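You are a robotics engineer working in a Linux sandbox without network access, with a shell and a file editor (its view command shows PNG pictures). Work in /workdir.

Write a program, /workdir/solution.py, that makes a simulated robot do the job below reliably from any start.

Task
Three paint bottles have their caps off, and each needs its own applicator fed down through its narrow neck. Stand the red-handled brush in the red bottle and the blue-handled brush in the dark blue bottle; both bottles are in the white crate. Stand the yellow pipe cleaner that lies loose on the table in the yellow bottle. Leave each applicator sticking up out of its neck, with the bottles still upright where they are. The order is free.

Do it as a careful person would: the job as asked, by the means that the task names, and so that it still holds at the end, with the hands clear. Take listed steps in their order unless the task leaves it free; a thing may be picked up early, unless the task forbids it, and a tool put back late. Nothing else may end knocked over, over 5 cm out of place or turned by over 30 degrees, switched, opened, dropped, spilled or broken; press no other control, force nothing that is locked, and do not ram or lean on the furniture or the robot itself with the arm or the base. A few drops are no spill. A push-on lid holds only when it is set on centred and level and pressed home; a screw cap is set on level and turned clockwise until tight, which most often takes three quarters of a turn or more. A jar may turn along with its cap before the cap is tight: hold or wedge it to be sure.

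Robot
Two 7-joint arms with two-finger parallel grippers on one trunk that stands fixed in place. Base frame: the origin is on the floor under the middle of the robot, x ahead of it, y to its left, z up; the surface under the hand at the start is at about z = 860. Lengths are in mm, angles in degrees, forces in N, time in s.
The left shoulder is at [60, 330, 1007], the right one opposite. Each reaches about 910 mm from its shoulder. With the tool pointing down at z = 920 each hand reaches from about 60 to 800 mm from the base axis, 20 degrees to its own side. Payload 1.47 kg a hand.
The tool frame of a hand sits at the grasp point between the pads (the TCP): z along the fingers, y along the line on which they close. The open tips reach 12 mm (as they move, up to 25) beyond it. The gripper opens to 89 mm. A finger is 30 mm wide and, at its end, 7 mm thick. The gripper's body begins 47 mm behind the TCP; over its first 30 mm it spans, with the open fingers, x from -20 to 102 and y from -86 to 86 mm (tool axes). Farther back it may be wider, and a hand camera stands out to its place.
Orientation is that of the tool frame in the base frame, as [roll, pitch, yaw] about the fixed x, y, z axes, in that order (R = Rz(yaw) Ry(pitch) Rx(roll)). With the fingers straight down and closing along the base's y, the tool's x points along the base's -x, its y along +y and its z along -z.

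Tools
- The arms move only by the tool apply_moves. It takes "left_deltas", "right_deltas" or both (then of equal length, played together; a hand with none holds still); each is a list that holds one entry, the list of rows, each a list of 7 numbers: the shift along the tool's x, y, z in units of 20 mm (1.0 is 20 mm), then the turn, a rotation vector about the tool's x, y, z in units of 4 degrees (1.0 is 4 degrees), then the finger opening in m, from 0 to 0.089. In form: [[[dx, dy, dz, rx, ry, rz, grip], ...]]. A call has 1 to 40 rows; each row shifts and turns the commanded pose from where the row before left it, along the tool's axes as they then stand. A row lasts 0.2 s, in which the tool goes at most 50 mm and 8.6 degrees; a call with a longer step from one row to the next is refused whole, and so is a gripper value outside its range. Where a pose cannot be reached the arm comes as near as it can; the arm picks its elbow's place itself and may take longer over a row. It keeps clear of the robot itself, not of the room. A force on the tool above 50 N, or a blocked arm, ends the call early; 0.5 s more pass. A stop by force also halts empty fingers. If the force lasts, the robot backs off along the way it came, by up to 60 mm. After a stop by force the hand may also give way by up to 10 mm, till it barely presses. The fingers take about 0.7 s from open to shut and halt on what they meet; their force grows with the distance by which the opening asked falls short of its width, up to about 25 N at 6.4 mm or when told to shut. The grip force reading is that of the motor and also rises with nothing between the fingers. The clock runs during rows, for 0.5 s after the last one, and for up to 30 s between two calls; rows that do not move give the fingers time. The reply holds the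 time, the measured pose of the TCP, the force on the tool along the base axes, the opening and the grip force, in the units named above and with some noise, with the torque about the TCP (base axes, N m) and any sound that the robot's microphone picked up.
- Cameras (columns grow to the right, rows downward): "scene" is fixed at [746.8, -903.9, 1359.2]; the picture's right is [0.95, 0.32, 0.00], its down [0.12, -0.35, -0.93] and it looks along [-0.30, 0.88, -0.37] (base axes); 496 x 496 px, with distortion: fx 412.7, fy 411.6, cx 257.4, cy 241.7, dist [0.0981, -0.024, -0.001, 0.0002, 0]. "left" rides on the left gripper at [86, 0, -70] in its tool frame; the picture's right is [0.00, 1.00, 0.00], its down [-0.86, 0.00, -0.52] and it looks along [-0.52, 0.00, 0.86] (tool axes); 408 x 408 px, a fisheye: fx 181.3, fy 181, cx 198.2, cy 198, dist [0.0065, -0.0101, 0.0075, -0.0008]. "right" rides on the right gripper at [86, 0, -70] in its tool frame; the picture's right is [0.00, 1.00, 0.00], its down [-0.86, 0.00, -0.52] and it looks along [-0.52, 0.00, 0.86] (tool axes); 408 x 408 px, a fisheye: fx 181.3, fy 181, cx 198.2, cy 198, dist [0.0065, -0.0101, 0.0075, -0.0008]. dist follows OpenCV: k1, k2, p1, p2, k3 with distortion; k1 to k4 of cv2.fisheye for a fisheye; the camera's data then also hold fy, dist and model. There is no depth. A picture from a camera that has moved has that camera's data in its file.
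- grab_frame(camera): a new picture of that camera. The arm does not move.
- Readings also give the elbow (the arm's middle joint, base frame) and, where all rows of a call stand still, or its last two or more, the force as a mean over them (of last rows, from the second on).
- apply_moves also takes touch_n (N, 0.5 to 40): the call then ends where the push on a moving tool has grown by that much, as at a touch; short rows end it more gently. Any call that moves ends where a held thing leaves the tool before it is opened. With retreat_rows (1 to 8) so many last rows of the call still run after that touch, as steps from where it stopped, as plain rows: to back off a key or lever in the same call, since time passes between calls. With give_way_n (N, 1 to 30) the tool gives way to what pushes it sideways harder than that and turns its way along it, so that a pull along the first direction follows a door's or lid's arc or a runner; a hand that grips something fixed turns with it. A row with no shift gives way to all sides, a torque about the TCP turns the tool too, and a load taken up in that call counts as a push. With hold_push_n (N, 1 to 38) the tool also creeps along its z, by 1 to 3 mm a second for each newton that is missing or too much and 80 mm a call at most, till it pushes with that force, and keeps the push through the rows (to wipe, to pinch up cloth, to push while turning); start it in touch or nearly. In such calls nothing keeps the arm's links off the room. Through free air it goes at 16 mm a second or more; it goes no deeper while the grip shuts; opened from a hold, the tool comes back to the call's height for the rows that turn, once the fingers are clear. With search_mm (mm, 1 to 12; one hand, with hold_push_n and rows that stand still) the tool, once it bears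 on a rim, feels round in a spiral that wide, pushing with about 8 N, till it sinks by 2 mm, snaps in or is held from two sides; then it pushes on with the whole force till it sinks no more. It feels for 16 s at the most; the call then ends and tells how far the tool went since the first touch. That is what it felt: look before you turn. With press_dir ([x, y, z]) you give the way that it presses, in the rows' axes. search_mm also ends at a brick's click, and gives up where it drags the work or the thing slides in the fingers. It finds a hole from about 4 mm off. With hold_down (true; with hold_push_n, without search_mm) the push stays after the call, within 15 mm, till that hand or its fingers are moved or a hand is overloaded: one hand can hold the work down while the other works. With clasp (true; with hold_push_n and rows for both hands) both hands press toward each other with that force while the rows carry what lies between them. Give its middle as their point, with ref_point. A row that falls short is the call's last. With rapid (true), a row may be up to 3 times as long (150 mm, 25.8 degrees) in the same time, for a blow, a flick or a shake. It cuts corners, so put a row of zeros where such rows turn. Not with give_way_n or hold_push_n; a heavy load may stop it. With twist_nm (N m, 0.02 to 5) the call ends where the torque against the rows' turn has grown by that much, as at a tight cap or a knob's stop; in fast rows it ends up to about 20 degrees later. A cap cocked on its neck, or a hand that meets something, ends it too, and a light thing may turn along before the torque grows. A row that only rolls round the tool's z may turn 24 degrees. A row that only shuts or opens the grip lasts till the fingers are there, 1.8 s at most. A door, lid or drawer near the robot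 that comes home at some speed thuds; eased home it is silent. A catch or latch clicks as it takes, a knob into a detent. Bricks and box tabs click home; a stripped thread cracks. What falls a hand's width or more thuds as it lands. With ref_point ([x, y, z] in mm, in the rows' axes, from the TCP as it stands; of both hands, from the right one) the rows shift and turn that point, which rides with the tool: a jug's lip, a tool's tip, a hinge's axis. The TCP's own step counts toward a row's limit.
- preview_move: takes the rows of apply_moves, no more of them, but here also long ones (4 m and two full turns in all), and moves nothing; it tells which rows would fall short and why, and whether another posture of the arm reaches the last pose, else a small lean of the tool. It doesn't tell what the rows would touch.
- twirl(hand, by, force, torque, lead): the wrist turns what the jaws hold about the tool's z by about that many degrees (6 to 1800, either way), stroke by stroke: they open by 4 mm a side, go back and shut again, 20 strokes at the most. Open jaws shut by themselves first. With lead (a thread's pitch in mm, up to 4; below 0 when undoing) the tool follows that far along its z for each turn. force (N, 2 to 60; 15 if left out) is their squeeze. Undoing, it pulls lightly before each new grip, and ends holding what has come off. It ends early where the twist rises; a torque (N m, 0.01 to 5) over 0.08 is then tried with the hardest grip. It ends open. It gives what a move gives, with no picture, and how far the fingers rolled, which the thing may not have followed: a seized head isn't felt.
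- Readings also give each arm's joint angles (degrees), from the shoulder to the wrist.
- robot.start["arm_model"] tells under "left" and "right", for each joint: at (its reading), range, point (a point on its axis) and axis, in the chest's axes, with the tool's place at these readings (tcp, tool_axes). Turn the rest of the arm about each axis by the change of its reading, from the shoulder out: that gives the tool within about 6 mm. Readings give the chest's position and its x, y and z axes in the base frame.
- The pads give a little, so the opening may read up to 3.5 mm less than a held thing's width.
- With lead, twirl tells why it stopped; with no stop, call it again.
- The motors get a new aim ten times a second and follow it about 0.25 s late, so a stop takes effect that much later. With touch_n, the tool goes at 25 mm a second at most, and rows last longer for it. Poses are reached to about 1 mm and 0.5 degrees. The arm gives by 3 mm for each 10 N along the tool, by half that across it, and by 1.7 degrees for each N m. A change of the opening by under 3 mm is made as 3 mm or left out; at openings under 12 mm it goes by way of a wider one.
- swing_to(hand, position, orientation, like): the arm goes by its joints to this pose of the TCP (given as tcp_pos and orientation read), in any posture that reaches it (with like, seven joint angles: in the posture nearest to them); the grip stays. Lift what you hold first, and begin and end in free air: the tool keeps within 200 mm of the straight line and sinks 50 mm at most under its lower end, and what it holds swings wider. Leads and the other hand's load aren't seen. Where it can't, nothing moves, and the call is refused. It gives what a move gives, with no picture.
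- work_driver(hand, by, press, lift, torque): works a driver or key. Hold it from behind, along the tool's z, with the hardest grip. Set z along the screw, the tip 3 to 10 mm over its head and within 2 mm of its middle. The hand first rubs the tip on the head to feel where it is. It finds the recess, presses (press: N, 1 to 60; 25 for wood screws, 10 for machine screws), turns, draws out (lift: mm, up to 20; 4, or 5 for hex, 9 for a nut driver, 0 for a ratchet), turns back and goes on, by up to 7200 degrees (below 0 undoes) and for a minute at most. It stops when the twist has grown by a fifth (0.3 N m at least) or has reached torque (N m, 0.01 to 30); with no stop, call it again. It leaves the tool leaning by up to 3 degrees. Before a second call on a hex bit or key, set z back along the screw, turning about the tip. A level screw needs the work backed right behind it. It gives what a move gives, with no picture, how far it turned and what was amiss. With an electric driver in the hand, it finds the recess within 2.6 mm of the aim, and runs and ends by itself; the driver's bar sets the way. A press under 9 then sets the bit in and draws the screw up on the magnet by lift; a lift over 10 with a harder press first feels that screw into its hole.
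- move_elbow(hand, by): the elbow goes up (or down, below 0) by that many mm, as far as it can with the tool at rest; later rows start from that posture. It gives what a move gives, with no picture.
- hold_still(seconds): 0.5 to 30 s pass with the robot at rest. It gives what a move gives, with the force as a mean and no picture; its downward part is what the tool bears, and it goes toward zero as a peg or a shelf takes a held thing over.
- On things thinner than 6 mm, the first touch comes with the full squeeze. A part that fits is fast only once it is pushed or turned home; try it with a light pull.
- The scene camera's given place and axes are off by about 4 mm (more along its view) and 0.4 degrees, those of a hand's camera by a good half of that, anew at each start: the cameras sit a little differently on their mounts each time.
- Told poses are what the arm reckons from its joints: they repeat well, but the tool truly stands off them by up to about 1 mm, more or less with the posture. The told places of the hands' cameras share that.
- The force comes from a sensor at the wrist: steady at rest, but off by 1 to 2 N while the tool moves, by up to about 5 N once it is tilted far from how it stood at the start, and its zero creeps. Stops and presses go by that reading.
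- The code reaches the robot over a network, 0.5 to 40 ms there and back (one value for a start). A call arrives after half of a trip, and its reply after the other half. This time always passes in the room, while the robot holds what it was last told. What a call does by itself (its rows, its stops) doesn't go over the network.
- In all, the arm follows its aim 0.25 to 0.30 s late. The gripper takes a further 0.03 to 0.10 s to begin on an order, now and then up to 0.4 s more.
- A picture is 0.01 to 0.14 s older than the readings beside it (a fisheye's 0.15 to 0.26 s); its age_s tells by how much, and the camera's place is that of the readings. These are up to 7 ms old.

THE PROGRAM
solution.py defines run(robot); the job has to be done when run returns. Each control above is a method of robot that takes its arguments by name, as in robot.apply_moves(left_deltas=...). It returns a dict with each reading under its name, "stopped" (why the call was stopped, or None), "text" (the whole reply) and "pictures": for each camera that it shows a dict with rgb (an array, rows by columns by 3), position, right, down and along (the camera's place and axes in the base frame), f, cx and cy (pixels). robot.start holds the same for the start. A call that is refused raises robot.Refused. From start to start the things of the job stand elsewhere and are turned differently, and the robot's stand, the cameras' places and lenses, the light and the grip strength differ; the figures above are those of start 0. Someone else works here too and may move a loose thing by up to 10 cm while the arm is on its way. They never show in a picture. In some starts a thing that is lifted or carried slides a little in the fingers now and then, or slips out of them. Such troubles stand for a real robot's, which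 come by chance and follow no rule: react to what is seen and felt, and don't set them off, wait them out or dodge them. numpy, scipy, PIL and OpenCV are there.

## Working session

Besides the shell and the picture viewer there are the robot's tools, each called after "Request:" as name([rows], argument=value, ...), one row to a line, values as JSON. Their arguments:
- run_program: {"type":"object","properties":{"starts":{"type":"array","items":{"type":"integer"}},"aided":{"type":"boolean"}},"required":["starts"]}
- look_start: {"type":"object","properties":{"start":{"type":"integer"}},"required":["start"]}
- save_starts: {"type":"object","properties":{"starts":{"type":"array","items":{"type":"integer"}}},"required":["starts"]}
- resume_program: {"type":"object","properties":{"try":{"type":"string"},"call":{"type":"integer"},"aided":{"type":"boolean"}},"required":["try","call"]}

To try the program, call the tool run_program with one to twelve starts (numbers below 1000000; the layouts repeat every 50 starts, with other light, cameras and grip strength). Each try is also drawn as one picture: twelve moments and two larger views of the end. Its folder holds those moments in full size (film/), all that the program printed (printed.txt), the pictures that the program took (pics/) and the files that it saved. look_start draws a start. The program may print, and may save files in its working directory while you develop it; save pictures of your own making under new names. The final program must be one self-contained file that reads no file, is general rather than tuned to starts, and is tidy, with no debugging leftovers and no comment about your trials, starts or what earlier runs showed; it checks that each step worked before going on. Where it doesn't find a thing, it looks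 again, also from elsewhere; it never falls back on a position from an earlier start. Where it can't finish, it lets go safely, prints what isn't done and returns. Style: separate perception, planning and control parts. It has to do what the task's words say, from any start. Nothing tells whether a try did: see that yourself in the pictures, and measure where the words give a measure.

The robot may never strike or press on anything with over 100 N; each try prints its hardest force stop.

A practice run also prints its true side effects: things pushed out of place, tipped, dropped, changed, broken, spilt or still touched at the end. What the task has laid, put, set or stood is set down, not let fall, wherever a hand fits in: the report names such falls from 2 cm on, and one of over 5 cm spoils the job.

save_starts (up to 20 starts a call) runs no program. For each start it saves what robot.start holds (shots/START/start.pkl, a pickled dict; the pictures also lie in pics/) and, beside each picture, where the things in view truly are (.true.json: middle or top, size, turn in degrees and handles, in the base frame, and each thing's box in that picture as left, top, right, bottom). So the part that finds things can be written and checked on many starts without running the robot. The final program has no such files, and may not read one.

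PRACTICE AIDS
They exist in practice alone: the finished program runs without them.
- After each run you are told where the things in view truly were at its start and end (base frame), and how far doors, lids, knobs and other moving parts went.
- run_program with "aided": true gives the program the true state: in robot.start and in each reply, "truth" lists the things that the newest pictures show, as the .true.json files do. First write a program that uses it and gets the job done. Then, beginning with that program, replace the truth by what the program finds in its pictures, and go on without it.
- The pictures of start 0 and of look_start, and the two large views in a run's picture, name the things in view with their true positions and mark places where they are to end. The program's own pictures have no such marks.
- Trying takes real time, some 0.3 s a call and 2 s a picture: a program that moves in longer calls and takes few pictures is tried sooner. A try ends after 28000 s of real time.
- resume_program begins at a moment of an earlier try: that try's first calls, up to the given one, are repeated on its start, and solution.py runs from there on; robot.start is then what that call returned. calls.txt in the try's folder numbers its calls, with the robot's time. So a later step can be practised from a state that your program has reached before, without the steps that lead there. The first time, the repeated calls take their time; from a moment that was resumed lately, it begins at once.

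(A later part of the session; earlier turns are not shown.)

```bash
cd /workdir; cat src/b_perception.py
```

```text
# ============================================================== perception

# Edges of one finger and of the gripper's body, from point to point in the tool frame,
# as the hand's own camera sees them with the jaws wide open.
HAND_OUTLINE = np.reshape([
    [16.2, -52.8, -25.6, 15.8, -53.0, -6.8], [16.8, -51.4, -4.0, 16.7, -51.4, 8.4],
    [16.5, -51.5, 10.3, 16.5, -47.2, 10.7], [13.2, -44.4, 11.0, -8.3, -44.7, 11.5],
    [-12.5, -44.3, 9.0, -13.7, -44.8, -19.7], [25.8, -34.2, -46.7, 20.5, -45.4, -47.2],
    [28.2, -45.4, -54.6, 28.0, -46.9, -64.2]], (-1, 2, 3))

# A colour shows by the lesser of two weighted sums of red, green and blue.
STICK_DYES = {"red": ((1, -1, 0), (1, 0, -1)),
              "blue": ((-1, 0, 1), (0, -2, 2)),
              "yellow": ((-1, 2, -1), (1, 0, -1))}
BOTTLE_DYES = {"red": ((1, -1, 0), (1, 0, -1)),
               "blue": ((-2, 0, 2), (-2, 2, 0)),
               "yellow": ((-0.8, 1.8, -1), (1, 0, -1))}
NECK_SCORES = {"red": 0.36, "blue": 0.26, "yellow": 0.27}  # the least that a neck gets from close above


class View:
    """A picture of a hand's fisheye camera, with the camera's place."""

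    def __init__(self, picture, tool, opening, mount_error):
        self.rgb = picture["rgb"]
        self.tool = tool
        self.eye = np.array(picture["position"], float) + tool[:3, :3] @ mount_error
        self.axes = np.column_stack([picture["right"], picture["down"], picture["along"]])
        self.focal = np.array([picture["f"], picture["fy"]])
        self.centre = np.array([picture["cx"], picture["cy"]])
        self.lens = np.r_[np.array(picture["dist"])[::-1], 1.0]
        self.room = np.where(self.room_mask(opening)[..., None], self.rgb, np.nan).astype(np.float32)

    def project(self, local):
        radius = np.hypot(local[..., 0], local[..., 1]) + 1e-9
        angle = np.arctan2(radius, local[..., 2]).clip(max=1.4)
        scale = angle * np.polyval(self.lens, angle ** 2) / radius
        return local[..., :2] * scale[..., None] * self.focal + self.centre

    def pixels(self, points):
        return self.project((np.asarray(points) - self.eye) @ self.axes)

    def room_mask(self, opening):
        """The pixels that show neither the hand itself nor the black corners."""
        mask = np.zeros(self.rgb.shape[:2], np.uint8)
        cv2.circle(mask, (mask.shape[1] // 2, mask.shape[0] // 2), int(0.47 * mask.shape[0]), 1, -1)
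        mask[int(self.pixels(transform(self.tool, [26.0, 38.0, -44.0]))[1]):] = 0
        inner, tip = opening / 2, FINGER_REACH - 13.5 * (opening / 89) ** 2
        for side, (near, far, end) in product((1, -1), ((-0.5, 10, tip + 1), (8, 45, tip - 34))):
            corners = list(product((-16, 17), (side * (inner + near), side * (inner + far)), (-50, end)))
            outline = cv2.convexHull(self.pixels(transform(self.tool, corners)).round().astype(np.int32))
            cv2.fillConvexPoly(mask, outline, 0)
        return mask > 0

    def sample(self, image, points):
        """What an image of the picture's size holds at a grid of points; NaN where they are out of sight."""
        return cv2.remap(image, self.pixels(points).astype(np.float32), None, cv2.INTER_LINEAR,
                         borderValue=(np.nan,) * 3)

    def colours(self, points):
        return self.sample(self.room, points)


def blur(image, sigma):
    return cv2.GaussianBlur(np.asarray(image, np.float32), (0, 0), sigma)


def soft(values, half):
    """Squeezes values into -1 to 1; `half` goes to one half."""
    return values / (np.abs(values) + half)


def average(layers, weights=None):
    """The weighted mean of maps, leaving out where one has no value; NaN where none has."""
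    layers = np.asarray(layers)
    weights = np.isfinite(layers) * (1.0 if weights is None else np.asarray(weights))
    total = weights.sum(axis=0)
    return (np.nan_to_num(layers) * weights).sum(axis=0) / np.where(total > 0, total, np.nan)


def dye(colours, sums):
    """How strongly colours tend to a hue, whatever their brightness."""
    return (colours @ np.float32(sums).T).min(axis=-1) / (colours.sum(axis=-1) + 40)


def grid(frame, reach_x, reach_y, step):
    """Points on the x-y plane of a frame, around its origin."""
    xs, ys = (np.arange(-(reach // step), reach // step + 1) * step for reach in (reach_x, reach_y))
    return frame[:3, 3] + xs[None, :, None] * frame[:3, 0] + ys[:, None, None] * frame[:3, 1]


def level(x, y, z):
    return make_pose([x, y, z], np.eye(3))


def find_mount_error(view):
    """How far a camera sits from its told place, by where it sees the open hand."""
    edges = np.concatenate([HAND_OUTLINE, HAND_OUTLINE[:, ::-1] * [1, -1, 1]])
    points = np.linspace(edges[:, 0], edges[:, 1], 8).reshape(-1, 3)

    def pixels(places):
        return view.project((places - CAMERA_PLACE) @ CAMERA_AXES)

    along = unit(pixels(points + 0.01 * np.tile(edges[:, 1] - edges[:, 0], (8, 1))) - pixels(points))
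    slopes = np.gradient(blur(np.log(view.rgb.mean(axis=2) + 20), 0.9))
    error = np.zeros(3)
    for span, count in ((9.0, 19), (1.0, 7), (0.3, 7)):
        trials = error + np.array(list(product(np.linspace(-span, span, count), repeat=3)))
        where = pixels(points - trials[:, None])[..., ::-1].transpose(2, 0, 1)
        down, right = (ndimage.map_coordinates(slope, where, order=1) for slope in slopes)
        error = trials[np.tanh(4 * (right * along[:, 1] - down * along[:, 0])).mean(axis=1).argmax()]
    return error


# -------------------------------------------------------------- applicators

def ridges(image, step):
    """How far each cell stands out from both its flanks, above and below it in the map."""
    known = np.isfinite(image)
    smooth = blur(np.nan_to_num(image), 1.3 / step) / blur(known, 1.3 / step).clip(1e-3)
    smooth[~known] = np.nan
    flank = int(round(7.5 / step))
    return smooth - np.fmax(np.roll(smooth, flank, axis=0), np.roll(smooth, -flank, axis=0))


@dataclass(frozen=True)
class Match:
    """A fitted stick.  The score is above zero where the pictures speak for it."""
    score: float
    stick: Stick


def best_of(matches):
    return max(matches, key=lambda match: match.score)


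def match_stick(kind, cues_at, frame, reach, angles, step):
    """The best fit of a stick on the x-y plane of `frame`.

    The stick's middle lies within `reach` (along x, along y) of the origin and its axis at one of
    the `angles` from x.  `cues_at` turns a grid of points into a list of (map, half, first place):
    the stick may show in that map as a ridge of height `half` or more, and from that place up it should.
    What is out of sight counts neither for nor against a fit.
    """
    guard, doubt = 16.0, 0.3
    half_length = kind.length / 2 + guard
    sin = np.abs(np.sin(np.radians(angles))).max()
    cues = cues_at(grid(frame, reach[0] + half_length, reach[1] + half_length * sin + 12, step))
    middle = np.array(cues[0][0].shape[::-1]) // 2
    places = np.arange(-(half_length // step), half_length // step + 1) * step + kind.length / 2
    inside = (places >= 0) & (places <= kind.length)
    matches = []
    for angle in angles:
        spin = turn(UP, angle)[:2, :2]
        free = (np.abs(spin) @ reach // step).astype(int)
        edge = (np.array([half_length, 12]) // step).astype(int)
        to_map = np.column_stack([spin, middle - spin @ (free + edge)])
        score = 0
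        for image, half, first in cues:
            turned = cv2.warpAffine(np.float32(image), to_map, 2 * (free + edge) + 1, borderValue=np.nan,
                                    flags=cv2.INTER_LINEAR | cv2.WARP_INVERSE_MAP)
            evidence = np.nan_to_num(soft(ridges(turned, step), half).clip(0) - doubt)
            score += cv2.filter2D(evidence.clip(min=0), -1, np.where(inside, 1.0, -1.0)[None])
            score += cv2.filter2D(evidence.clip(max=0), -1, 1.0 * (inside & (places >= first))[None])
        score = score[edge[1]:-edge[1], edge[0]:-edge[0]] / (len(cues) * inside.sum())
        cell = np.array(np.unravel_index(score.argmax(), score.shape))
        axis = frame[:3, :3] @ heading(angle)
        centre = transform(frame, [*spin @ (cell[::-1] - free) * step, 0])
        matches.append(Match(float(score.max()), Stick(kind, centre - kind.length / 2 * axis, axis, -frame[:3, 2])))
    return best_of(matches)


def frame_of(stick, normal):
    """The frame at the stick's middle with x along it and z along `normal`."""
    return pointing(stick.at(stick.kind.length / 2), normal, stick.axis)


def search_stick(guess, cues_at, normal, reach, swing):
    """A coarse search within `reach` and `swing` degrees of a guess, and then a fine one."""
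    match = match_stick(guess.kind, cues_at, frame_of(guess, normal), reach, np.arange(-swing, swing + 1, 2.5), 1.5)
    match = match_stick(guess.kind, cues_at, frame_of(match.stick, normal), (8, 4), np.arange(-2, 2.1, 0.25), 0.5)
    return Match(match.score, replace(match.stick, bend=across(guess.bend, match.stick.axis)))


def dye_seen(kind, sightings, points):
    """The stick's colour at a grid of points.  A sighting is a view and the pose of the points' frame in it."""
    return average([dye(view.colours(transform(pose, points)), STICK_DYES[kind.colour]).clip(0)
                    for view, pose in sightings])


def fit_hook(stick, sightings):
    """The stick, slid along its axis and turned about it so that its tip and its hook are best seen.

    The score tells how well the hook shows beside the shaft; in line with it, it counts for nothing.
    """
    slides, turns, near_tip = np.arange(-16, 16.1, 0.5), np.arange(-180, 180, 5.0), np.arange(1.0, 9.0)
    bends = np.array([turn(stick.axis, angle) @ stick.bend for angle in turns])
    hooks = np.vstack([replace(stick, bend=bend).hook_points(np.linspace(0.25, 0.95, 8)) for bend in bends])
    points = np.vstack([stick.at(near_tip), stick.at(-near_tip), hooks]) + np.outer(slides, stick.axis)[:, None]
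    tip_scores, hook_scores, weights = [], [], []
    for view, pose in sightings:
        shaft = np.nan_to_num(dye_seen(stick.kind, [(view, pose)], stick.at(np.arange(20, stick.kind.length, 5)[None])))
        seen = dye_seen(stick.kind, [(view, pose)], points) / max(np.percentile(shaft, 65), 0.05)
        evidence = np.nan_to_num(seen.clip(max=1) - 0.45)
        inside, outside, hook = np.split(evidence, [len(near_tip), 2 * len(near_tip)], axis=1)
        sight = transform(np.linalg.inv(pose), view.eye) - stick.at(stick.kind.length / 2)
        aside = np.abs((hooks - stick.tip) @ unit(np.cross(stick.axis, sight))) - stick.kind.radius(0)
        telling = np.clip(aside / (1 + np.linalg.norm(sight) / 120), 0, 1)
        tip_scores.append((inside - outside).mean(axis=1, keepdims=True))
        hook_scores.append(np.minimum(hook, hook * telling).reshape(len(slides), len(turns), -1).mean(axis=2))
        weights.append(1 / np.linalg.norm(sight))
    hook = np.average(hook_scores, 0, weights)
    scores = hook + 0.5 * np.average(tip_scores, 0, weights) + 0.03 * np.cos(np.radians(turns))
    slide, angle = np.unravel_index(scores.argmax(), scores.shape)
    return Match(hook[slide, angle], replace(stick.slid(slides[slide]), bend=bends[angle]))


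def right_way_round(stick, sightings, doubt=0.1):
    """The stick or its flipped self: the hook is at the upper end, the bare ferrule near the lower."""
    if stick.kind.hook:
        kept, flipped = fit_hook(stick, sightings), fit_hook(stick.flipped(), sightings)
        return flipped.stick if flipped.score > kept.score + doubt else kept.stick
    ferrule = np.linspace(0.55, 0.9, 10) * stick.kind.dyed_from
    points = np.array([stick.at(ferrule), stick.flipped().at(ferrule)])
    kept, flipped = average(dye_seen(stick.kind, sightings, points).T)
    return stick.flipped() if flipped < kept - 0.03 else stick


def table_cues(kind, views, bare_end=True):
    """A lying stick shows by its colour; the bare end of a brush shows by its contrast alone."""
    def cues_at(points):
        colours = [view.colours(points) for view in views]
        cues = [(average([dye(seen, STICK_DYES[kind.colour]) for seen in colours]), 0.04, kind.dyed_from)]
        if kind.dyed_from and bare_end:
            size = int(10 / np.linalg.norm(points[0, 1] - points[0, 0])) * 2 + 1
            usual = [cv2.medianBlur(np.nan_to_num(seen, nan=90).astype(np.uint8), size) for seen in colours]
            odd = [np.abs(np.log((seen + 20) / (plain + 20.0))).mean(axis=2) for seen, plain in zip(colours, usual)]
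            cues.append((average(odd), 0.1, 0.0))
        return cues
    return cues_at


def match_either_way(guess, views):
    """The best fit near a guess that has the coloured part about right, but may be the wrong way round."""
    kind = guess.kind
    return best_of(search_stick(way, table_cues(kind, views), guess.upper_side, (kind.dyed_from + 12, 6), 2.5)
                   for way in (guess, guess.flipped()))


def match_flat(kind, views, frame, reach):
    """The best fit of a stick that lies on the x-y plane of `frame`."""
    rough = match_stick(kind, table_cues(kind, views, bare_end=False), frame, reach, np.arange(0, 180, 3.0), 2.5)
    match = match_either_way(rough.stick, views)
    return replace(match, score=min(rough.score, match.score))


class Agreement:
    """How far the views agree that a thin line of a stick's colour passes a place, from 0 to 1."""

    def __init__(self, kind, views):
        self.kind, self.views, self.lines = kind, views, []
        for view in views:
            hue = dye(view.room, STICK_DYES[kind.colour])
            thin = cv2.morphologyEx(blur(np.nan_to_num(hue), 0.9), cv2.MORPH_TOPHAT, np.ones((9, 9)))
            self.lines.append(np.where(np.isnan(hue), hue, soft(thin, 0.06)))

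    def at(self, points):
        seen = np.array([view.sample(lines, points) for view, lines in zip(self.views, self.lines)])
        return np.nansum(seen, axis=0) / np.isfinite(seen).sum(axis=0).clip(min=5)

    def along(self, starts, ends):
        return self.at(np.linspace(starts, ends, 24, axis=1)).mean(axis=1)

    def on(self, stick):
        return self.along(stick.at([self.kind.dyed_from]), stick.at([self.kind.length]))[0]


def match_propped(agreement, frame, reach):
    """The best fit of a stick that other things hold up over `frame`: first as from above, then in height."""
    kind = agreement.kind

    def from_above(points):
        layers = [agreement.at(points + height * UP) for height in np.arange(0.0, 110.0, 7.0)]
        return [(np.max(layers, axis=0) ** 3, 0.02, kind.dyed_from)]

    shadow = match_stick(kind, from_above, frame, reach, np.arange(0, 180, 3.0), 2.5).stick
    ends, side = shadow.at([0.3 * kind.length, 0.7 * kind.length]), np.cross(UP, shadow.axis)
    for sideways, upward in ((range(-3, 4, 3), range(0, 121, 5)), (range(-3, 4), range(-6, 7, 2))):
        shifts = [aside * side + up * UP for aside, up in product(sideways, upward)]
        trials = ends + list(product(shifts, shifts))
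        ends = trials[agreement.along(trials[:, 0], trials[:, 1]).argmax()]
    axis = unit(ends[1] - ends[0])
    return match_either_way(Stick(kind, ends.mean(axis=0) - kind.length / 2 * axis, axis, side), agreement.views)


def find_lying(kind, views, centre, reach):
    """The applicator that lies, flat or propped up, within `reach` (along x, along y) of `centre`, or None."""
    frame, agreement = level(*centre, TABLE + kind.radius(kind.length / 2)), Agreement(kind, views)
    flat, propped = match_flat(kind, views, frame, reach), match_propped(agreement, frame, reach)
    to_beat = max(agreement.on(flat.stick) + 0.07, 0.5)
    if propped.score > 0.1 and propped.stick.is_raised and agreement.on(propped.stick) > to_beat:
        stick = propped.stick
    elif flat.score > 0.05 and agreement.on(flat.stick) > 0.25:
        stick = flat.stick
    else:
        return None
    return right_way_round(stick, [(view, np.eye(4)) for view in views], doubt=0.0)


def is_about_there(stick, view):
    """Whether one view from above shows the lying stick near its known place."""
    match = match_flat(stick.kind, [view], frame_of(stick, stick.upper_side), (130, 130))
    offset = min(way.offset_from(stick) for way in (match.stick, match.stick.flipped()))
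    return match.score > 0.05 and offset < stick.kind.dyed_from + 20


def confirm_lying(stick, view):
    """The stick as seen from close by, if it still lies about where it was, or None."""
    match = search_stick(stick, table_cues(stick.kind, [view]), stick.upper_side, (100, 8), 5)
    if match.score < 0.03 or match.stick.offset_from(stick) > 25:
        return None
    return right_way_round(match.stick, [(view, np.eye(4))]) if stick.kind.hook else match.stick


def change(view, other, points):
    """How much two pictures from one place differ at a grid of points, exposure aside."""
    gain = np.nanmedian((view.room + 5) / (other.room + 5), axis=(0, 1))
    return np.abs(np.log((view.colours(points) + 14) / (other.colours(points) * gain + 14))).mean(axis=2)


def find_held(load, sightings, backdrops, slide=35.0):
    """How a stick sits in the fingers, in the tool frame, or None.

    Each sighting is a view and the pose of the holding tool; its backdrop is a view from the same
    place with the tool elsewhere.  Flat pads keep the stick in the tool's x-z plane.
    """
    def cues_at(points):
        hidden = np.where((np.abs(points[..., 0]) < 24) & (points[..., 2] < FINGER_REACH + 8), np.nan, 0)
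        changes = [change(view, backdrop, transform(tool, points))
                   for (view, tool), backdrop in zip(sightings, backdrops)]
        return ([(seen + hidden, 0.15, 0.0) for seen in changes]
                + [(dye_seen(load.kind, sightings, points) + hidden, 0.06, load.kind.dyed_from)])

    normal = np.array([0.0, 1.0, 0.0])
    guess = replace(load, tip=load.tip * [1, 0, 1], axis=across(load.axis, normal))
    match = search_stick(guess, cues_at, normal, (slide, 45), 35)
    return match.stick if match.score > 0.05 else None


def is_standing(kind, neck, view, backdrop):
    """Whether a line of the stick's colour has come to rise from the neck."""
    heights = np.arange(2.0, min(kind.length + (kind.hook[0] if kind.hook else 0) - BOTTLE_DEPTH, 45.0))
    side = unit(np.cross(UP, view.eye - neck))
    lines = np.array([neck + offset * side + np.outer(heights, UP + slope * side)
                      for offset, slope in product(range(-10, 11), np.linspace(-0.4, 0.4, 17))])
    now, before = (dye(seen.colours(lines), STICK_DYES[kind.colour]) for seen in (view, backdrop))
    return soft(np.nan_to_num(now - before), 0.06).mean(axis=1).max() > 0.4


# -------------------------------------------------------------- bottles

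def ring(radius, width, step):
    """A ring-shaped kernel that sums to one, and the outward directions in it."""
    offsets = np.arange(-((radius + 2 * width) // step), (radius + 2 * width) // step + 1) * step
    x, y = np.meshgrid(offsets, offsets)
    distance = np.hypot(x, y) + 1e-6
    kernel = np.exp(-0.5 * ((distance - radius) / width) ** 2)
    return kernel / kernel.sum(), x / distance, y / distance


def neck_scores(colour, views, centre, reach, step):
    """For each point of a grid at the rim's height, how much it looks like a dark hole over coloured shoulders."""
    points = grid(level(*centre[:2], RIM_HEIGHTS[colour]), reach[0] + 36, reach[1] + 36, step)
    rim, outward_x, outward_y = ring(NECK_RADIUS, max(0.7, 0.6 * step), step)
    shoulders, surround = ring(19.5, 2.5, step)[0], ring(34.0, 2.5, step)[0]
    holes, dyes, weights = [], [], []
    for view in views:
        seen = view.colours(points)
        slope_y, slope_x = np.nan_to_num(np.gradient(blur(np.log(seen.max(axis=2) + 12), 0.7 / step), step))
        size = np.hypot(slope_x, slope_y) + 0.1
        holes.append(cv2.filter2D(slope_x / size, -1, rim * outward_x)
                     + cv2.filter2D(slope_y / size, -1, rim * outward_y))
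        hue = soft(np.nan_to_num(dye(view.colours(points - 24 * UP), BOTTLE_DYES[colour])), 0.15).clip(0)
        dyes.append(cv2.filter2D(hue, -1, shoulders) - 0.4 * cv2.filter2D(hue, -1, surround))
        in_sight = cv2.filter2D(np.isfinite(seen[..., 0]).astype(np.float32), -1, shoulders) > 0.85
        weights.append(in_sight * unit(view.eye - points)[..., 2].clip(0) ** 4)
    trust = np.minimum(np.sum(weights, axis=0) / 0.4, 1)
    scores = trust * np.sqrt(np.nan_to_num(average(holes, weights).clip(0) * average(dyes, weights).clip(0)))
    edge = int(36 // step)
    return scores[edge:-edge, edge:-edge], points[edge:-edge, edge:-edge]


def find_necks(colours, views, centre, reach, decoys):
    """Rough centres of the rims, by colour, of bottles that stand near each other within `reach` of `centre`.

    Decoys are places that did not bear a closer look; they count for less.
    """
    step, near = 1.5, 130.0
    maps = {colour: neck_scores(colour, views, centre, reach, step) for colour in colours}
    for (scores, points), decoy in product(maps.values(), decoys):
        scores[np.linalg.norm(points - decoy, axis=2) < 30] *= 0.6
    necks = {}
    for colour, (scores, points) in maps.items():
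        company = sum(ndimage.maximum_filter(maps[other][0], int(2 * near / step))
                      for other in colours if other != colour)
        best = (scores + company).argmax()
        if scores.flat[best] > 0.5 * NECK_SCORES[colour]:
            necks[colour] = points.reshape(-1, 3)[best]
    return necks


def confirm_neck(colour, views, neck):
    """The exact centre of the rim, from views close above it, or None."""
    scores, points = neck_scores(colour, views, neck, (22, 22), 0.5)
    return points.reshape(-1, 3)[scores.argmax()] if scores.max() > NECK_SCORES[colour] else None


def is_in_place(colour, views, neck):
    """Whether views from the side show the bottle about where it was measured."""
    return neck_scores(colour, views, neck, (12, 12), 1.0)[0].max() > 0.4 * NECK_SCORES[colour]


# -------------------------------------------------------------- other things

def find_clutter(views, centre, reach):
    """Points on edges that stand above the table: where all views agree on a pattern."""
    step, heights = 2.0, np.arange(0.0, 150.0, 5.0)
    table = grid(level(*centre[:2], TABLE), *reach, step)
    agreement = []
    for height in heights:
        patterns = []
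        for view in views:
            shade = np.log(view.colours(table + height * UP) + 20)
            detail = shade - blur(shade, 2.0)
            power = cv2.blur(np.nan_to_num(detail ** 2).mean(axis=2), (7, 7))
            patterns.append(detail / np.sqrt(power + 0.0012)[..., None])
        count = np.isfinite(patterns).all(axis=3).sum(axis=0)
        patterns = np.nan_to_num(patterns)
        shared = (patterns.sum(axis=0) ** 2 - (patterns ** 2).sum(axis=0)).mean(axis=2)
        agreement.append(cv2.blur(np.float32(shared / np.maximum(count * (count - 1), 12)), (7, 7)))
    agreement = np.array(agreement)
    height = heights[agreement.argmax(axis=0)]
    raised = (agreement.max(axis=0) > 0.6) & (agreement.max(axis=0) > agreement[:3].max(axis=0) + 0.3) & (height > 15)
    raised = ndimage.binary_opening(raised, np.ones((2, 2)))
    return (table + height[..., None] * UP)[raised]


def columns(points, necks, sticks):
    """Spheres that fill the room under the points, leaving out the known bottles and sticks.

    Whatever props a stick up is taken to stand under its higher end.
    """
    for neck in necks:
        points = points[np.linalg.norm(points[:, :2] - neck[:2], axis=1) > BOTTLE_RADIUS + 12]
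    for line in (stick.balls()[:, :3] for stick in sticks if stick.is_raised):
        apart = np.linalg.norm(points[:, None, :2] - line[:, :2], axis=2).min(axis=1) > 14
        points = np.vstack([points[apart], line[line[:, 2] > np.percentile(line[:, 2], 72)] - 6 * UP])
    cells = {(x, y, z) for x, y, top in np.round((points - TABLE * UP) / 8) for z in np.arange(top, 0, -1)}
    return balls(8 * np.reshape(sorted(cells), (-1, 3)) + TABLE * UP, 6.0)
```

```bash
cd /workdir; cat dev/p.sh; sh dev/p.sh 031_start130 95 180
```

```text
#!/bin/sh
# p.sh run from to
sed 's/persist\/<lambda>\/stand\///; s/travel\/reach\/swing/~/; s/ stopped in row/ STOP/' /workdir/runs/$1/printed.txt | sed -n "$2,$3p" | cut -c1-${4:-150}
  #95 pic left measure_neck/look
  #96 252s swing measure_neck/reach/swing l [757.4, 101.7, 1089.2] q [16, 31, 3, 66, -1, 53, 0] F [-0.9, -1.3, -0.7] w 88.8 
  #97 pic left measure_neck/look
  #98 256s swing pick_up/park/go_aside/<genexpr>/reach/swing l [330.2, 469.7, 1200.3] q [-27, -39, 0, 116, 1, 88, -8] F [-0.7, -0.2, -0.8] w 88.8 
  #99 259s swing pick_up/reach/swing r [418.4, 82.5, 1085.8] q [47, 14, 2, 79, 0, 86, 30] F [0.1, 0.0, 0.0] w 88.8 
  #100 pic right pick_up/pinch/look
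  #101 262s apply pick_up/pinch/open r [418.4, 82.5, 1085.6] q [47, 14, 2, 79, 0, 86, 30] F [0.2, -0.1, -0.1] w 23.5 
  #102 269s apply pick_up/pinch/feel r [418.7, 82.8, 913.9] q [46, 17, 2, 103, -1, 58, 31] F [0.1, 0.2, -0.4] w 23.5 
  #103 pic right pick_up/pinch/look
  #104 271s apply pick_up/pinch/line r [418.7, 82.2, 897.9] q [46, 18, 2, 105, -1, 56, 31] F [0.4, 0.4, -0.3] w 23.5 
  #105 273s apply pick_up/pinch/feel r [419.1, 82.4, 885.0] q [46, 19, 2, 105, -1, 54, 31] F [0.3, 0.2, 0.4] w 23.5 STOP 9 (right hand): the force on 
  #106 274s apply pick_up/pinch/grip r [419.0, 82.4, 885.0] q [46, 19, 2, 106, -1, 54, 31] F [0.2, 0.4, -0.1] w 8.8 
  #107 276s apply pick_up/pinch/line r [418.2, 82.3, 1085.4] q [45, 14, 4, 79, -1, 86, 31] F [-0.2, 0.1, -0.2] w 0.0 STOP 7 (right hand): the held thi
Setback: the red brush slipped out of the right hand.
  #108 278s apply locate/search_table/survey/open r [418.3, 82.4, 1085.1] q [45, 14, 4, 79, -1, 86, 31] F [0.0, 0.1, -0.6] w 88.8 
  #109 280s swing locate/search_table/survey/reach/swing r [238.9, -132.3, 1110.2] q [51, -51, 2, 137, -6, 81, 32] F [0.2, 0.2, 0.0] w 88.8 
  #110 pic right locate/search_table/survey/look
  #111 281s swing locate/search_table/survey/reach/swing l [319.2, 291.7, 1110.3] q [6, -54, 0, 139, 3, 80, -14] F [-0.9, -0.6, -0.8] w 88.8 
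  #112 pic left locate/search_table/survey/look
  #113 282s swing locate/search_table/survey/reach/swing r [319.6, -192.6, 1110.5] q [29, -47, 0, 136, -2, 77, 10] F [0.2, 0.2, 0.0] w 88.8 
  #114 pic right locate/search_table/survey/look
  #115 285s swing locate/search_table/survey/reach/swing l [319.3, 172.1, 1110.3] q [32, -45, 1, 135, -2, 76, 13] F [-0.6, -0.6, -0.6] w 88.8 
  #116 pic left locate/search_table/survey/look
  #117 286s swing locate/search_table/survey/reach/swing r [319.0, -71.8, 1110.3] q [46, -32, 1, 126, -6, 72, 29] F [0.0, 0.0, -0.4] w 88.8 
  #118 pic right locate/search_table/survey/look
  #119 288s swing locate/search_table/survey/reach/swing l [388.4, 232.0, 1110.0] q [15, -38, 0, 131, 1, 72, -4] F [-1.0, -0.8, -0.7] w 88.8 
  #120 pic left locate/search_table/survey/look
  #121 289s swing locate/search_table/survey/reach/swing r [389.1, -132.5, 1110.2] q [32, -29, 0, 125, -3, 69, 13] F [0.4, 0.5, -0.2] w 88.8 
  #122 pic right locate/search_table/survey/look
  #123 290s swing locate/search_table/survey/reach/swing l [458.4, 232.7, 1109.7] q [12, -24, 0, 122, 2, 68, -7] F [-0.7, -0.7, -0.6] w 88.8 
  #124 pic left locate/search_table/survey/look
  #125 291s swing locate/search_table/survey/reach/swing r [459.5, -132.0, 1109.9] q [26, -17, 0, 116, -1, 67, 7] F [-0.1, 0.0, -0.1] w 88.8 
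  #126 pic right locate/search_table/survey/look
  #127 305s swing pick_up/park/go_aside/<genexpr>/reach/swing l [330.5, 469.7, 1199.5] q [-27, -40, 0, 117, 1, 88, -8] F [-0.9, -0.4, -0.8] w 88.8 
  #128 307s swing pick_up/reach/swing r [405.9, 75.8, 1084.9] q [48, 11, 1, 83, 0, 85, 31] F [0.2, 0.3, 0.1] w 88.8 
  #129 pic right pick_up/pinch/look
  #130 309s apply pick_up/pinch/open r [406.6, 76.0, 1085.0] q [47, 11, 1, 83, 0, 85, 31] F [0.0, 0.4, -0.2] w 23.5 
  #131 316s apply pick_up/pinch/feel r [406.7, 76.0, 913.5] q [47, 15, 2, 106, 0, 58, 31] F [0.1, 0.1, -0.3] w 23.5 
  #132 pic right pick_up/pinch/look
  #133 318s apply pick_up/pinch/line r [406.3, 77.2, 897.7] q [47, 16, 2, 108, 0, 55, 31] F [0.4, 0.4, 0.1] w 23.5 
  #134 320s apply pick_up/pinch/feel r [405.8, 77.2, 885.1] q [47, 17, 2, 109, -1, 54, 31] F [0.0, 0.3, 0.5] w 23.5 STOP 9 (right hand): the force on 
  #135 321s apply pick_up/pinch/grip r [405.8, 77.2, 885.1] q [47, 17, 2, 109, -1, 54, 31] F [0.1, 0.3, 0.0] w 8.8 
  #136 323s apply pick_up/pinch/line r [406.3, 76.4, 1021.9] q [46, 11, 3, 94, 0, 74, 31] F [0.0, 0.6, -0.5] w 0.0 STOP 5 (right hand): the held thing
Setback: the red brush slipped out of the right hand.
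  #137 324s apply get_clear/line r [406.4, 76.4, 1079.9] q [46, 11, 4, 84, 0, 84, 31] F [0.1, 0.4, -0.1] w 0.0 
  #138 325s apply locate/search_table/survey/open r [406.4, 76.5, 1080.2] q [46, 11, 4, 84, 0, 84, 31] F [0.1, 0.4, -0.5] w 88.8 
  #139 327s swing locate/search_table/survey/reach/swing r [238.6, -132.3, 1109.9] q [51, -51, 2, 137, -6, 81, 33] F [0.0, -0.1, -0.2] w 88.8 
  #140 pic right locate/search_table/survey/look
  #141 330s swing locate/search_table/survey/reach/swing l [319.1, 292.6, 1110.8] q [5, -54, 0, 138, 3, 80, -14] F [-1.1, -1.0, -0.6] w 88.8 
  #142 pic left locate/search_table/survey/look
  #143 331s swing locate/search_table/survey/reach/swing r [319.2, -192.8, 1110.7] q [29, -48, 0, 136, -2, 77, 10] F [0.1, 0.1, -0.1] w 88.8 
  #144 pic right locate/search_table/survey/look
  #145 332s swing locate/search_table/survey/reach/swing l [319.4, 172.4, 1110.8] q [32, -45, 1, 135, -2, 76, 13] F [-1.0, -0.5, -0.8] w 88.8 
  #146 pic left locate/search_table/survey/look
  #147 334s swing locate/search_table/survey/reach/swing r [318.9, -72.8, 1110.0] q [46, -32, 1, 127, -6, 72, 29] F [0.4, 0.1, -0.3] w 88.8 
  #148 pic right locate/search_table/survey/look
  #149 336s swing locate/search_table/survey/reach/swing l [389.0, 232.3, 1110.7] q [15, -38, 0, 131, 1, 72, -4] F [-1.2, -0.6, -0.6] w 88.8 
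  #150 pic left locate/search_table/survey/look
  #151 338s swing locate/search_table/survey/reach/swing r [388.7, -131.5, 1110.2] q [32, -29, 0, 125, -3, 69, 13] F [0.1, 0.1, -0.1] w 88.8 
  #152 pic right locate/search_table/survey/look
  #153 339s swing locate/search_table/survey/reach/swing l [459.2, 232.0, 1110.2] q [12, -24, 0, 121, 2, 68, -7] F [-1.0, -1.0, -0.5] w 88.8 
  #154 pic left locate/search_table/survey/look
  #155 340s swing locate/search_table/survey/reach/swing r [458.9, -131.5, 1110.2] q [26, -17, 0, 116, -1, 67, 7] F [0.3, 0.3, -0.1] w 88.8 
  #156 pic right locate/search_table/survey/look
  #157 352s swing pick_up/park/go_aside/<genexpr>/reach/swing l [329.7, 469.9, 1199.5] q [-28, -40, 0, 116, 1, 88, -8] F [-0.6, -0.3, -1.4] w 88.8 
  #158 354s swing pick_up/reach/swing r [394.7, 69.2, 1085.6] q [47, 8, 2, 86, 0, 84, 32] F [0.6, 0.5, -0.2] w 88.8 
  #159 pic right pick_up/pinch/look
  #160 357s apply pick_up/pinch/open r [395.0, 69.9, 1084.4] q [47, 9, 2, 86, 0, 84, 32] F [0.1, 0.4, -0.7] w 23.5 
  #161 364s apply pick_up/pinch/feel r [394.8, 69.4, 913.7] q [46, 12, 3, 110, -1, 57, 32] F [0.3, 0.2, -0.6] w 23.5 
  #162 pic right pick_up/pinch/look
  #163 366s apply pick_up/pinch/line r [394.6, 69.8, 898.2] q [46, 13, 3, 111, -1, 54, 32] F [0.0, 0.1, -0.4] w 23.5 
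  #164 368s apply pick_up/pinch/feel r [394.7, 69.3, 885.1] q [46, 14, 3, 112, -1, 52, 32] F [0.0, 0.0, 0.2] w 23.5 STOP 10 (right hand): the force on
  #165 370s apply pick_up/pinch/grip r [394.7, 69.3, 885.0] q [46, 14, 3, 112, -1, 52, 32] F [0.0, 0.4, -0.2] w 8.8 
  #166 372s apply pick_up/pinch/line r [394.8, 70.3, 1085.2] q [45, 9, 5, 86, 0, 84, 31] F [0.3, 0.4, -0.5] w 8.8 
  #167 374s swing hand_over/offer/~ r [367.3, 70.6, 1085.2] q [46, -2, 7, 103, -3, 70, 19] F [-0.2, 0.3, 1.5] w 0.0 stopped (right hand): the held thi
Setback: the red brush slipped out of the right hand.
  #168 375s apply locate/search_table/survey/open r [366.9, 70.1, 1081.8] q [46, -2, 7, 103, -2, 70, 19] F [0.2, 0.5, -0.1] w 88.8 
  #169 377s swing locate/search_table/survey/reach/swing r [238.9, -132.0, 1110.0] q [51, -51, 2, 137, -6, 81, 32] F [-0.1, 0.3, -0.2] w 88.8 
  #170 pic right locate/search_table/survey/look
  #171 378s swing locate/search_table/survey/reach/swing l [318.6, 291.3, 1109.9] q [6, -54, 0, 139, 3, 81, -14] F [-0.6, -0.8, -0.5] w 88.8 
  #172 pic left locate/search_table/survey/look
  #173 380s swing locate/search_table/survey/reach/swing r [318.8, -192.5, 1110.4] q [29, -48, 0, 136, -2, 77, 9] F [0.2, 0.4, -0.3] w 88.8 
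  #174 pic right locate/search_table/survey/look
  #175 382s swing locate/search_table/survey/reach/swing l [319.0, 173.0, 1110.4] q [32, -45, 1, 135, -2, 76, 13] F [-1.0, -0.8, -0.9] w 88.8 
  #176 pic left locate/search_table/survey/look
  #177 384s swing locate/search_table/survey/reach/swing r [319.1, -72.3, 1109.8] q [46, -32, 1, 127, -6, 72, 29] F [0.2, 0.3, -0.3] w 88.8 
```

```bash
cd /workdir; cat dev/events.py; for r in $(ls runs | cut -c1-3 | sort -u); do python3 dev/events.py $r 2>/dev/null | awk -v r=$r '/^[0-9]/{n=$0; next} /FELL/{print n, $0}' ; done | cut -c1-200
```

```text
"""Jumps of things that no hand held, and slides in the fingers."""
import sys,os; sys.path.insert(0,'/workdir/dev')
from lib import *
for d in [d for a in sys.argv[1:] for d in sorted(glob.glob(f'/workdir/runs/{a}*'))]:
    start,log=pickle.load(open(d+'/log.pkl','rb')); last={}; r=start; out=[]
    for n,e in enumerate(log,1):
        if not isinstance(e[2],dict): continue
        if 'left_tcp_pos' in e[2]: r=e[2]
        for t in e[2].get('truth',[]):
            if t['name'] not in ('art brush','pipe cleaner','paint yellow','paint red','paint blue','paint bowl','mixing pot','scribbled scrap','foil dish'): continue
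            c=np.array(t.get('centre',t.get('top'))); key=t['name']
            if key=='pipe cleaner' and c[0]>700: continue
            if key=='paint bowl' and abs(c[2]-918)>2: continue
            if key=='art brush':
                ts=[x for x in e[2]['truth'] if x['name']==key]
                if len(ts)<2: continue
                key+=str([x is t for x in ts].index(True))
            hands={h:transform(np.linalg.inv(pose_of(r,h)),c) for h in ('left','right') if 0.7<r[h+'_opening']<14 and np.linalg.norm(c-r[h+'_tcp_pos'])<130}
            if key in last:
                c0,h0,n0=last[key]; common=set(hands)&set(h0)
                if common:
                    h=common.pop(); dd=hands[h]-h0[h]
                    if np.linalg.norm(dd)>4: out.append(f"  #{n} {'/'.join(e[3][4:])[:45]} {key} SLID in {h} by {dd}")
                elif not hands and np.linalg.norm(c-c0)>6 and not (c[2]>940 and 'feed' in e[3]+log[n0-1][3]):
                    out.append(f"  #{n0}-{n} {'/'.join(e[3][4:])[:45]} {key} {'FELL' if h0 else 'MOVED'} {c0} -> {c} yaw {t['yaw']} R{r['right_tcp_pos']}")
            last[key]=c,hands,n
    print(os.path.basename(d)); out and print('\n'.join(out))
007_start2   #197-198 follow pipe cleaner FELL [ 338. -157.  963.] -> [ 286. -119.  862.] yaw 70.0 R[268.3, -245.3, 1086.6]
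008_start2   #109-110 lay_down/open/follow art brush1 FELL [307. -59. 885.] -> [307. -60. 864.] yaw -1.0 R[331.4, -469.9, 1200.0]
008_start2   #219-220 lay_down/open/follow art brush1 FELL [388. 120. 879.] -> [389. 120. 864.] yaw -179.0 R[330.8, -469.7, 1200.0]
008_start2   #387-388 lay_down/open/follow pipe cleaner FELL [361. -12. 887.] -> [365. -17. 869.] yaw -41.0 R[330.3, -470.0, 1199.9]
008_start2   #501-502 lay_down/open/follow pipe cleaner FELL [385.  -8. 879.] -> [384.  -8. 863.] yaw -89.0 R[329.8, -469.7, 1199.8]
012_start0   #150-151 stand/hand_over/offer/lay_down/open/follow pipe cleaner FELL [366.   4. 868.] -> [367.  -8. 871.] yaw -86.0 R[344.8, -0.1, 898.0]
012_start4   #177-178 stand/feed/lay_down/open/follow pipe cleaner FELL [327.  37. 883.] -> [332.  36. 867.] yaw 2.0 R[330.5, -469.9, 1199.8]
013_start11   #92-93 stand/hand_over/offer/travel/reach/swing/swin art brush0 FELL [ 304.   90. 1132.] -> [576. -60. 869.] yaw 162.0 R[424.5, -20.1, 1169.0]
013_start11   #208-209 stand/hand_over/offer/lay_down/open/follow pipe cleaner FELL [386.  59. 871.] -> [384.  70. 870.] yaw 96.0 R[397.4, 59.8, 891.5]
013_start12   #88-89 stand/hand_over/offer/travel/reach/swing art brush0 FELL [ 451.  -26. 1064.] -> [410.  -9. 865.] yaw -172.0 R[415.6, -8.7, 1095.2]
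013_start16   #176-177 stand/pick_up/lay_down/open/follow pipe cleaner FELL [373.   6. 870.] -> [367.  -1. 870.] yaw -131.0 R[332.2, 47.4, 900.5]
013_start16   #216-217 stand/hand_over/offer/lay_down/open/follow pipe cleaner FELL [384.  -7. 871.] -> [378. -13. 862.] yaw -135.0 R[397.2, -16.6, 885.3]
015_start16   #145-146 stand/pick_up/lay_down/open/follow pipe cleaner FELL [379.   7. 870.] -> [373.   1. 870.] yaw -129.0 R[336.1, 44.8, 899.5]
016_start25   #40-41 stand/pick_up/pinch/line/follow art brush1 FELL [443. -36. 865.] -> [458. -35. 865.] yaw -179.0 R[473.5, -35.3, 1008.2]
016_start26   #88-89 stand/pick_up/pinch/line/follow art brush0 FELL [416. -11. 865.] -> [405. -15. 925.] yaw -166.0 R[413.6, -11.1, 1084.8]
016_start26   #130-131 stand/hand_over/offer/lay_down/open/follow art brush0 FELL [330. 120. 882.] -> [329. 119. 865.] yaw 1.0 R[234.1, 119.7, 889.7]
016_start26   #247-248 stand/pick_up/lay_down/open/follow pipe cleaner FELL [372.  -1. 874.] -> [382. -10. 871.] yaw -41.0 R[356.6, -22.9, 901.0]
016_start26   #357-358 lay_down/open/follow pipe cleaner FELL [370.  -1. 877.] -> [375.  -6. 869.] yaw -43.0 R[329.4, -469.9, 1199.7]
016_start26   #439-440 lay_down/open/follow pipe cleaner FELL [371.  -4. 879.] -> [372.  -5. 867.] yaw -42.0 R[330.1, -470.3, 1200.0]
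016_start28   #42-43 stand/hand_over/offer/travel/reach/swing art brush1 FELL [ 357.  104. 1176.] -> [ 534. -113.  875.] yaw 149.0 R[423.6, -18.5, 1172.7]
017_start26   #115-116 stand/hand_over/offer/travel/reach/swing art brush0 FELL [ 409.  -14. 1008.] -> [401. -15. 865.] yaw -167.0 R[411.2, -12.3, 1084.7]
017_start26   #154-155 stand/hand_over/offer/lay_down/feel/follow art brush0 FELL [ 382.   -1. 1068.] -> [381.   0. 865.] yaw -44.0 R[316.0, 65.0, 896.7]
017_start26   #271-272 stand/pick_up/lay_down/open/follow pipe cleaner FELL [372.  -1. 875.] -> [393. -19. 862.] yaw -40.0 R[366.0, -12.4, 901.7]
018_start66   #182-183 stand/pick_up/lay_down/open/follow pipe cleaner FELL [377.   1. 870.] -> [371.  -5. 870.] yaw -131.0 R[335.8, 43.4, 898.8]
018_start86   #123-124 stand/hand_over/offer/travel/reach/swing art brush0 FELL [ 327.   58. 1155.] -> [ 460. -122.  913.] yaw 105.0 R[426.8, -22.3, 1171.9]
030_start1   #31-32  art brush1 FELL [473. 162. 909.] -> [461. 145. 898.] yaw 76.0 R[473.4, 163.0, 931.3]
030_start1   #45-46  art brush0 FELL [ 553. -289.  952.] -> [ 563. -302.  949.] yaw -107.0 R[551.6, -292.9, 969.2]
030_start27   #31-32  art brush1 FELL [477. -79. 919.] -> [464. -67. 912.] yaw -48.0 R[475.8, -78.2, 941.0]
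030_start27   #46-47  art brush0 FELL [428. 268. 904.] -> [419. 263. 897.] yaw 48.0 R[423.2, 262.9, 923.0]
030_start27   #61-62  pipe cleaner FELL [595.  72. 882.] -> [592.  73. 875.] yaw -24.0 R[579.6, 49.6, 904.0]
030_start38   #31-32  art brush1 FELL [ 480. -199.  927.] -> [ 467. -185.  916.] yaw 142.0 R[471.4, -192.3, 942.8]
030_start38   #46-47  art brush0 FELL [432. 157. 903.] -> [432. 156. 897.] yaw -128.0 R[424.6, 147.7, 921.6]
030_start38   #60-61  pipe cleaner FELL [ 534. -336.  950.] -> [ 554. -337.  883.] yaw 163.0 R[545.5, -308.2, 971.0]
031_start130   #106-107 stand/pick_up/pinch/line/follow art brush0 FELL [423.  84. 865.] -> [411.  77. 865.] yaw -161.0 R[418.2, 82.3, 1085.4]
031_start130   #135-136 stand/pick_up/pinch/line/follow art brush0 FELL [410.  79. 865.] -> [400.  71. 865.] yaw -162.0 R[406.3, 76.4, 1021.9]
031_start130   #166-167 stand/hand_over/offer/travel/reach/swing art brush0 FELL [ 400.   72. 1065.] -> [351.  65. 865.] yaw -146.0 R[367.3, 70.6, 1085.2]
```

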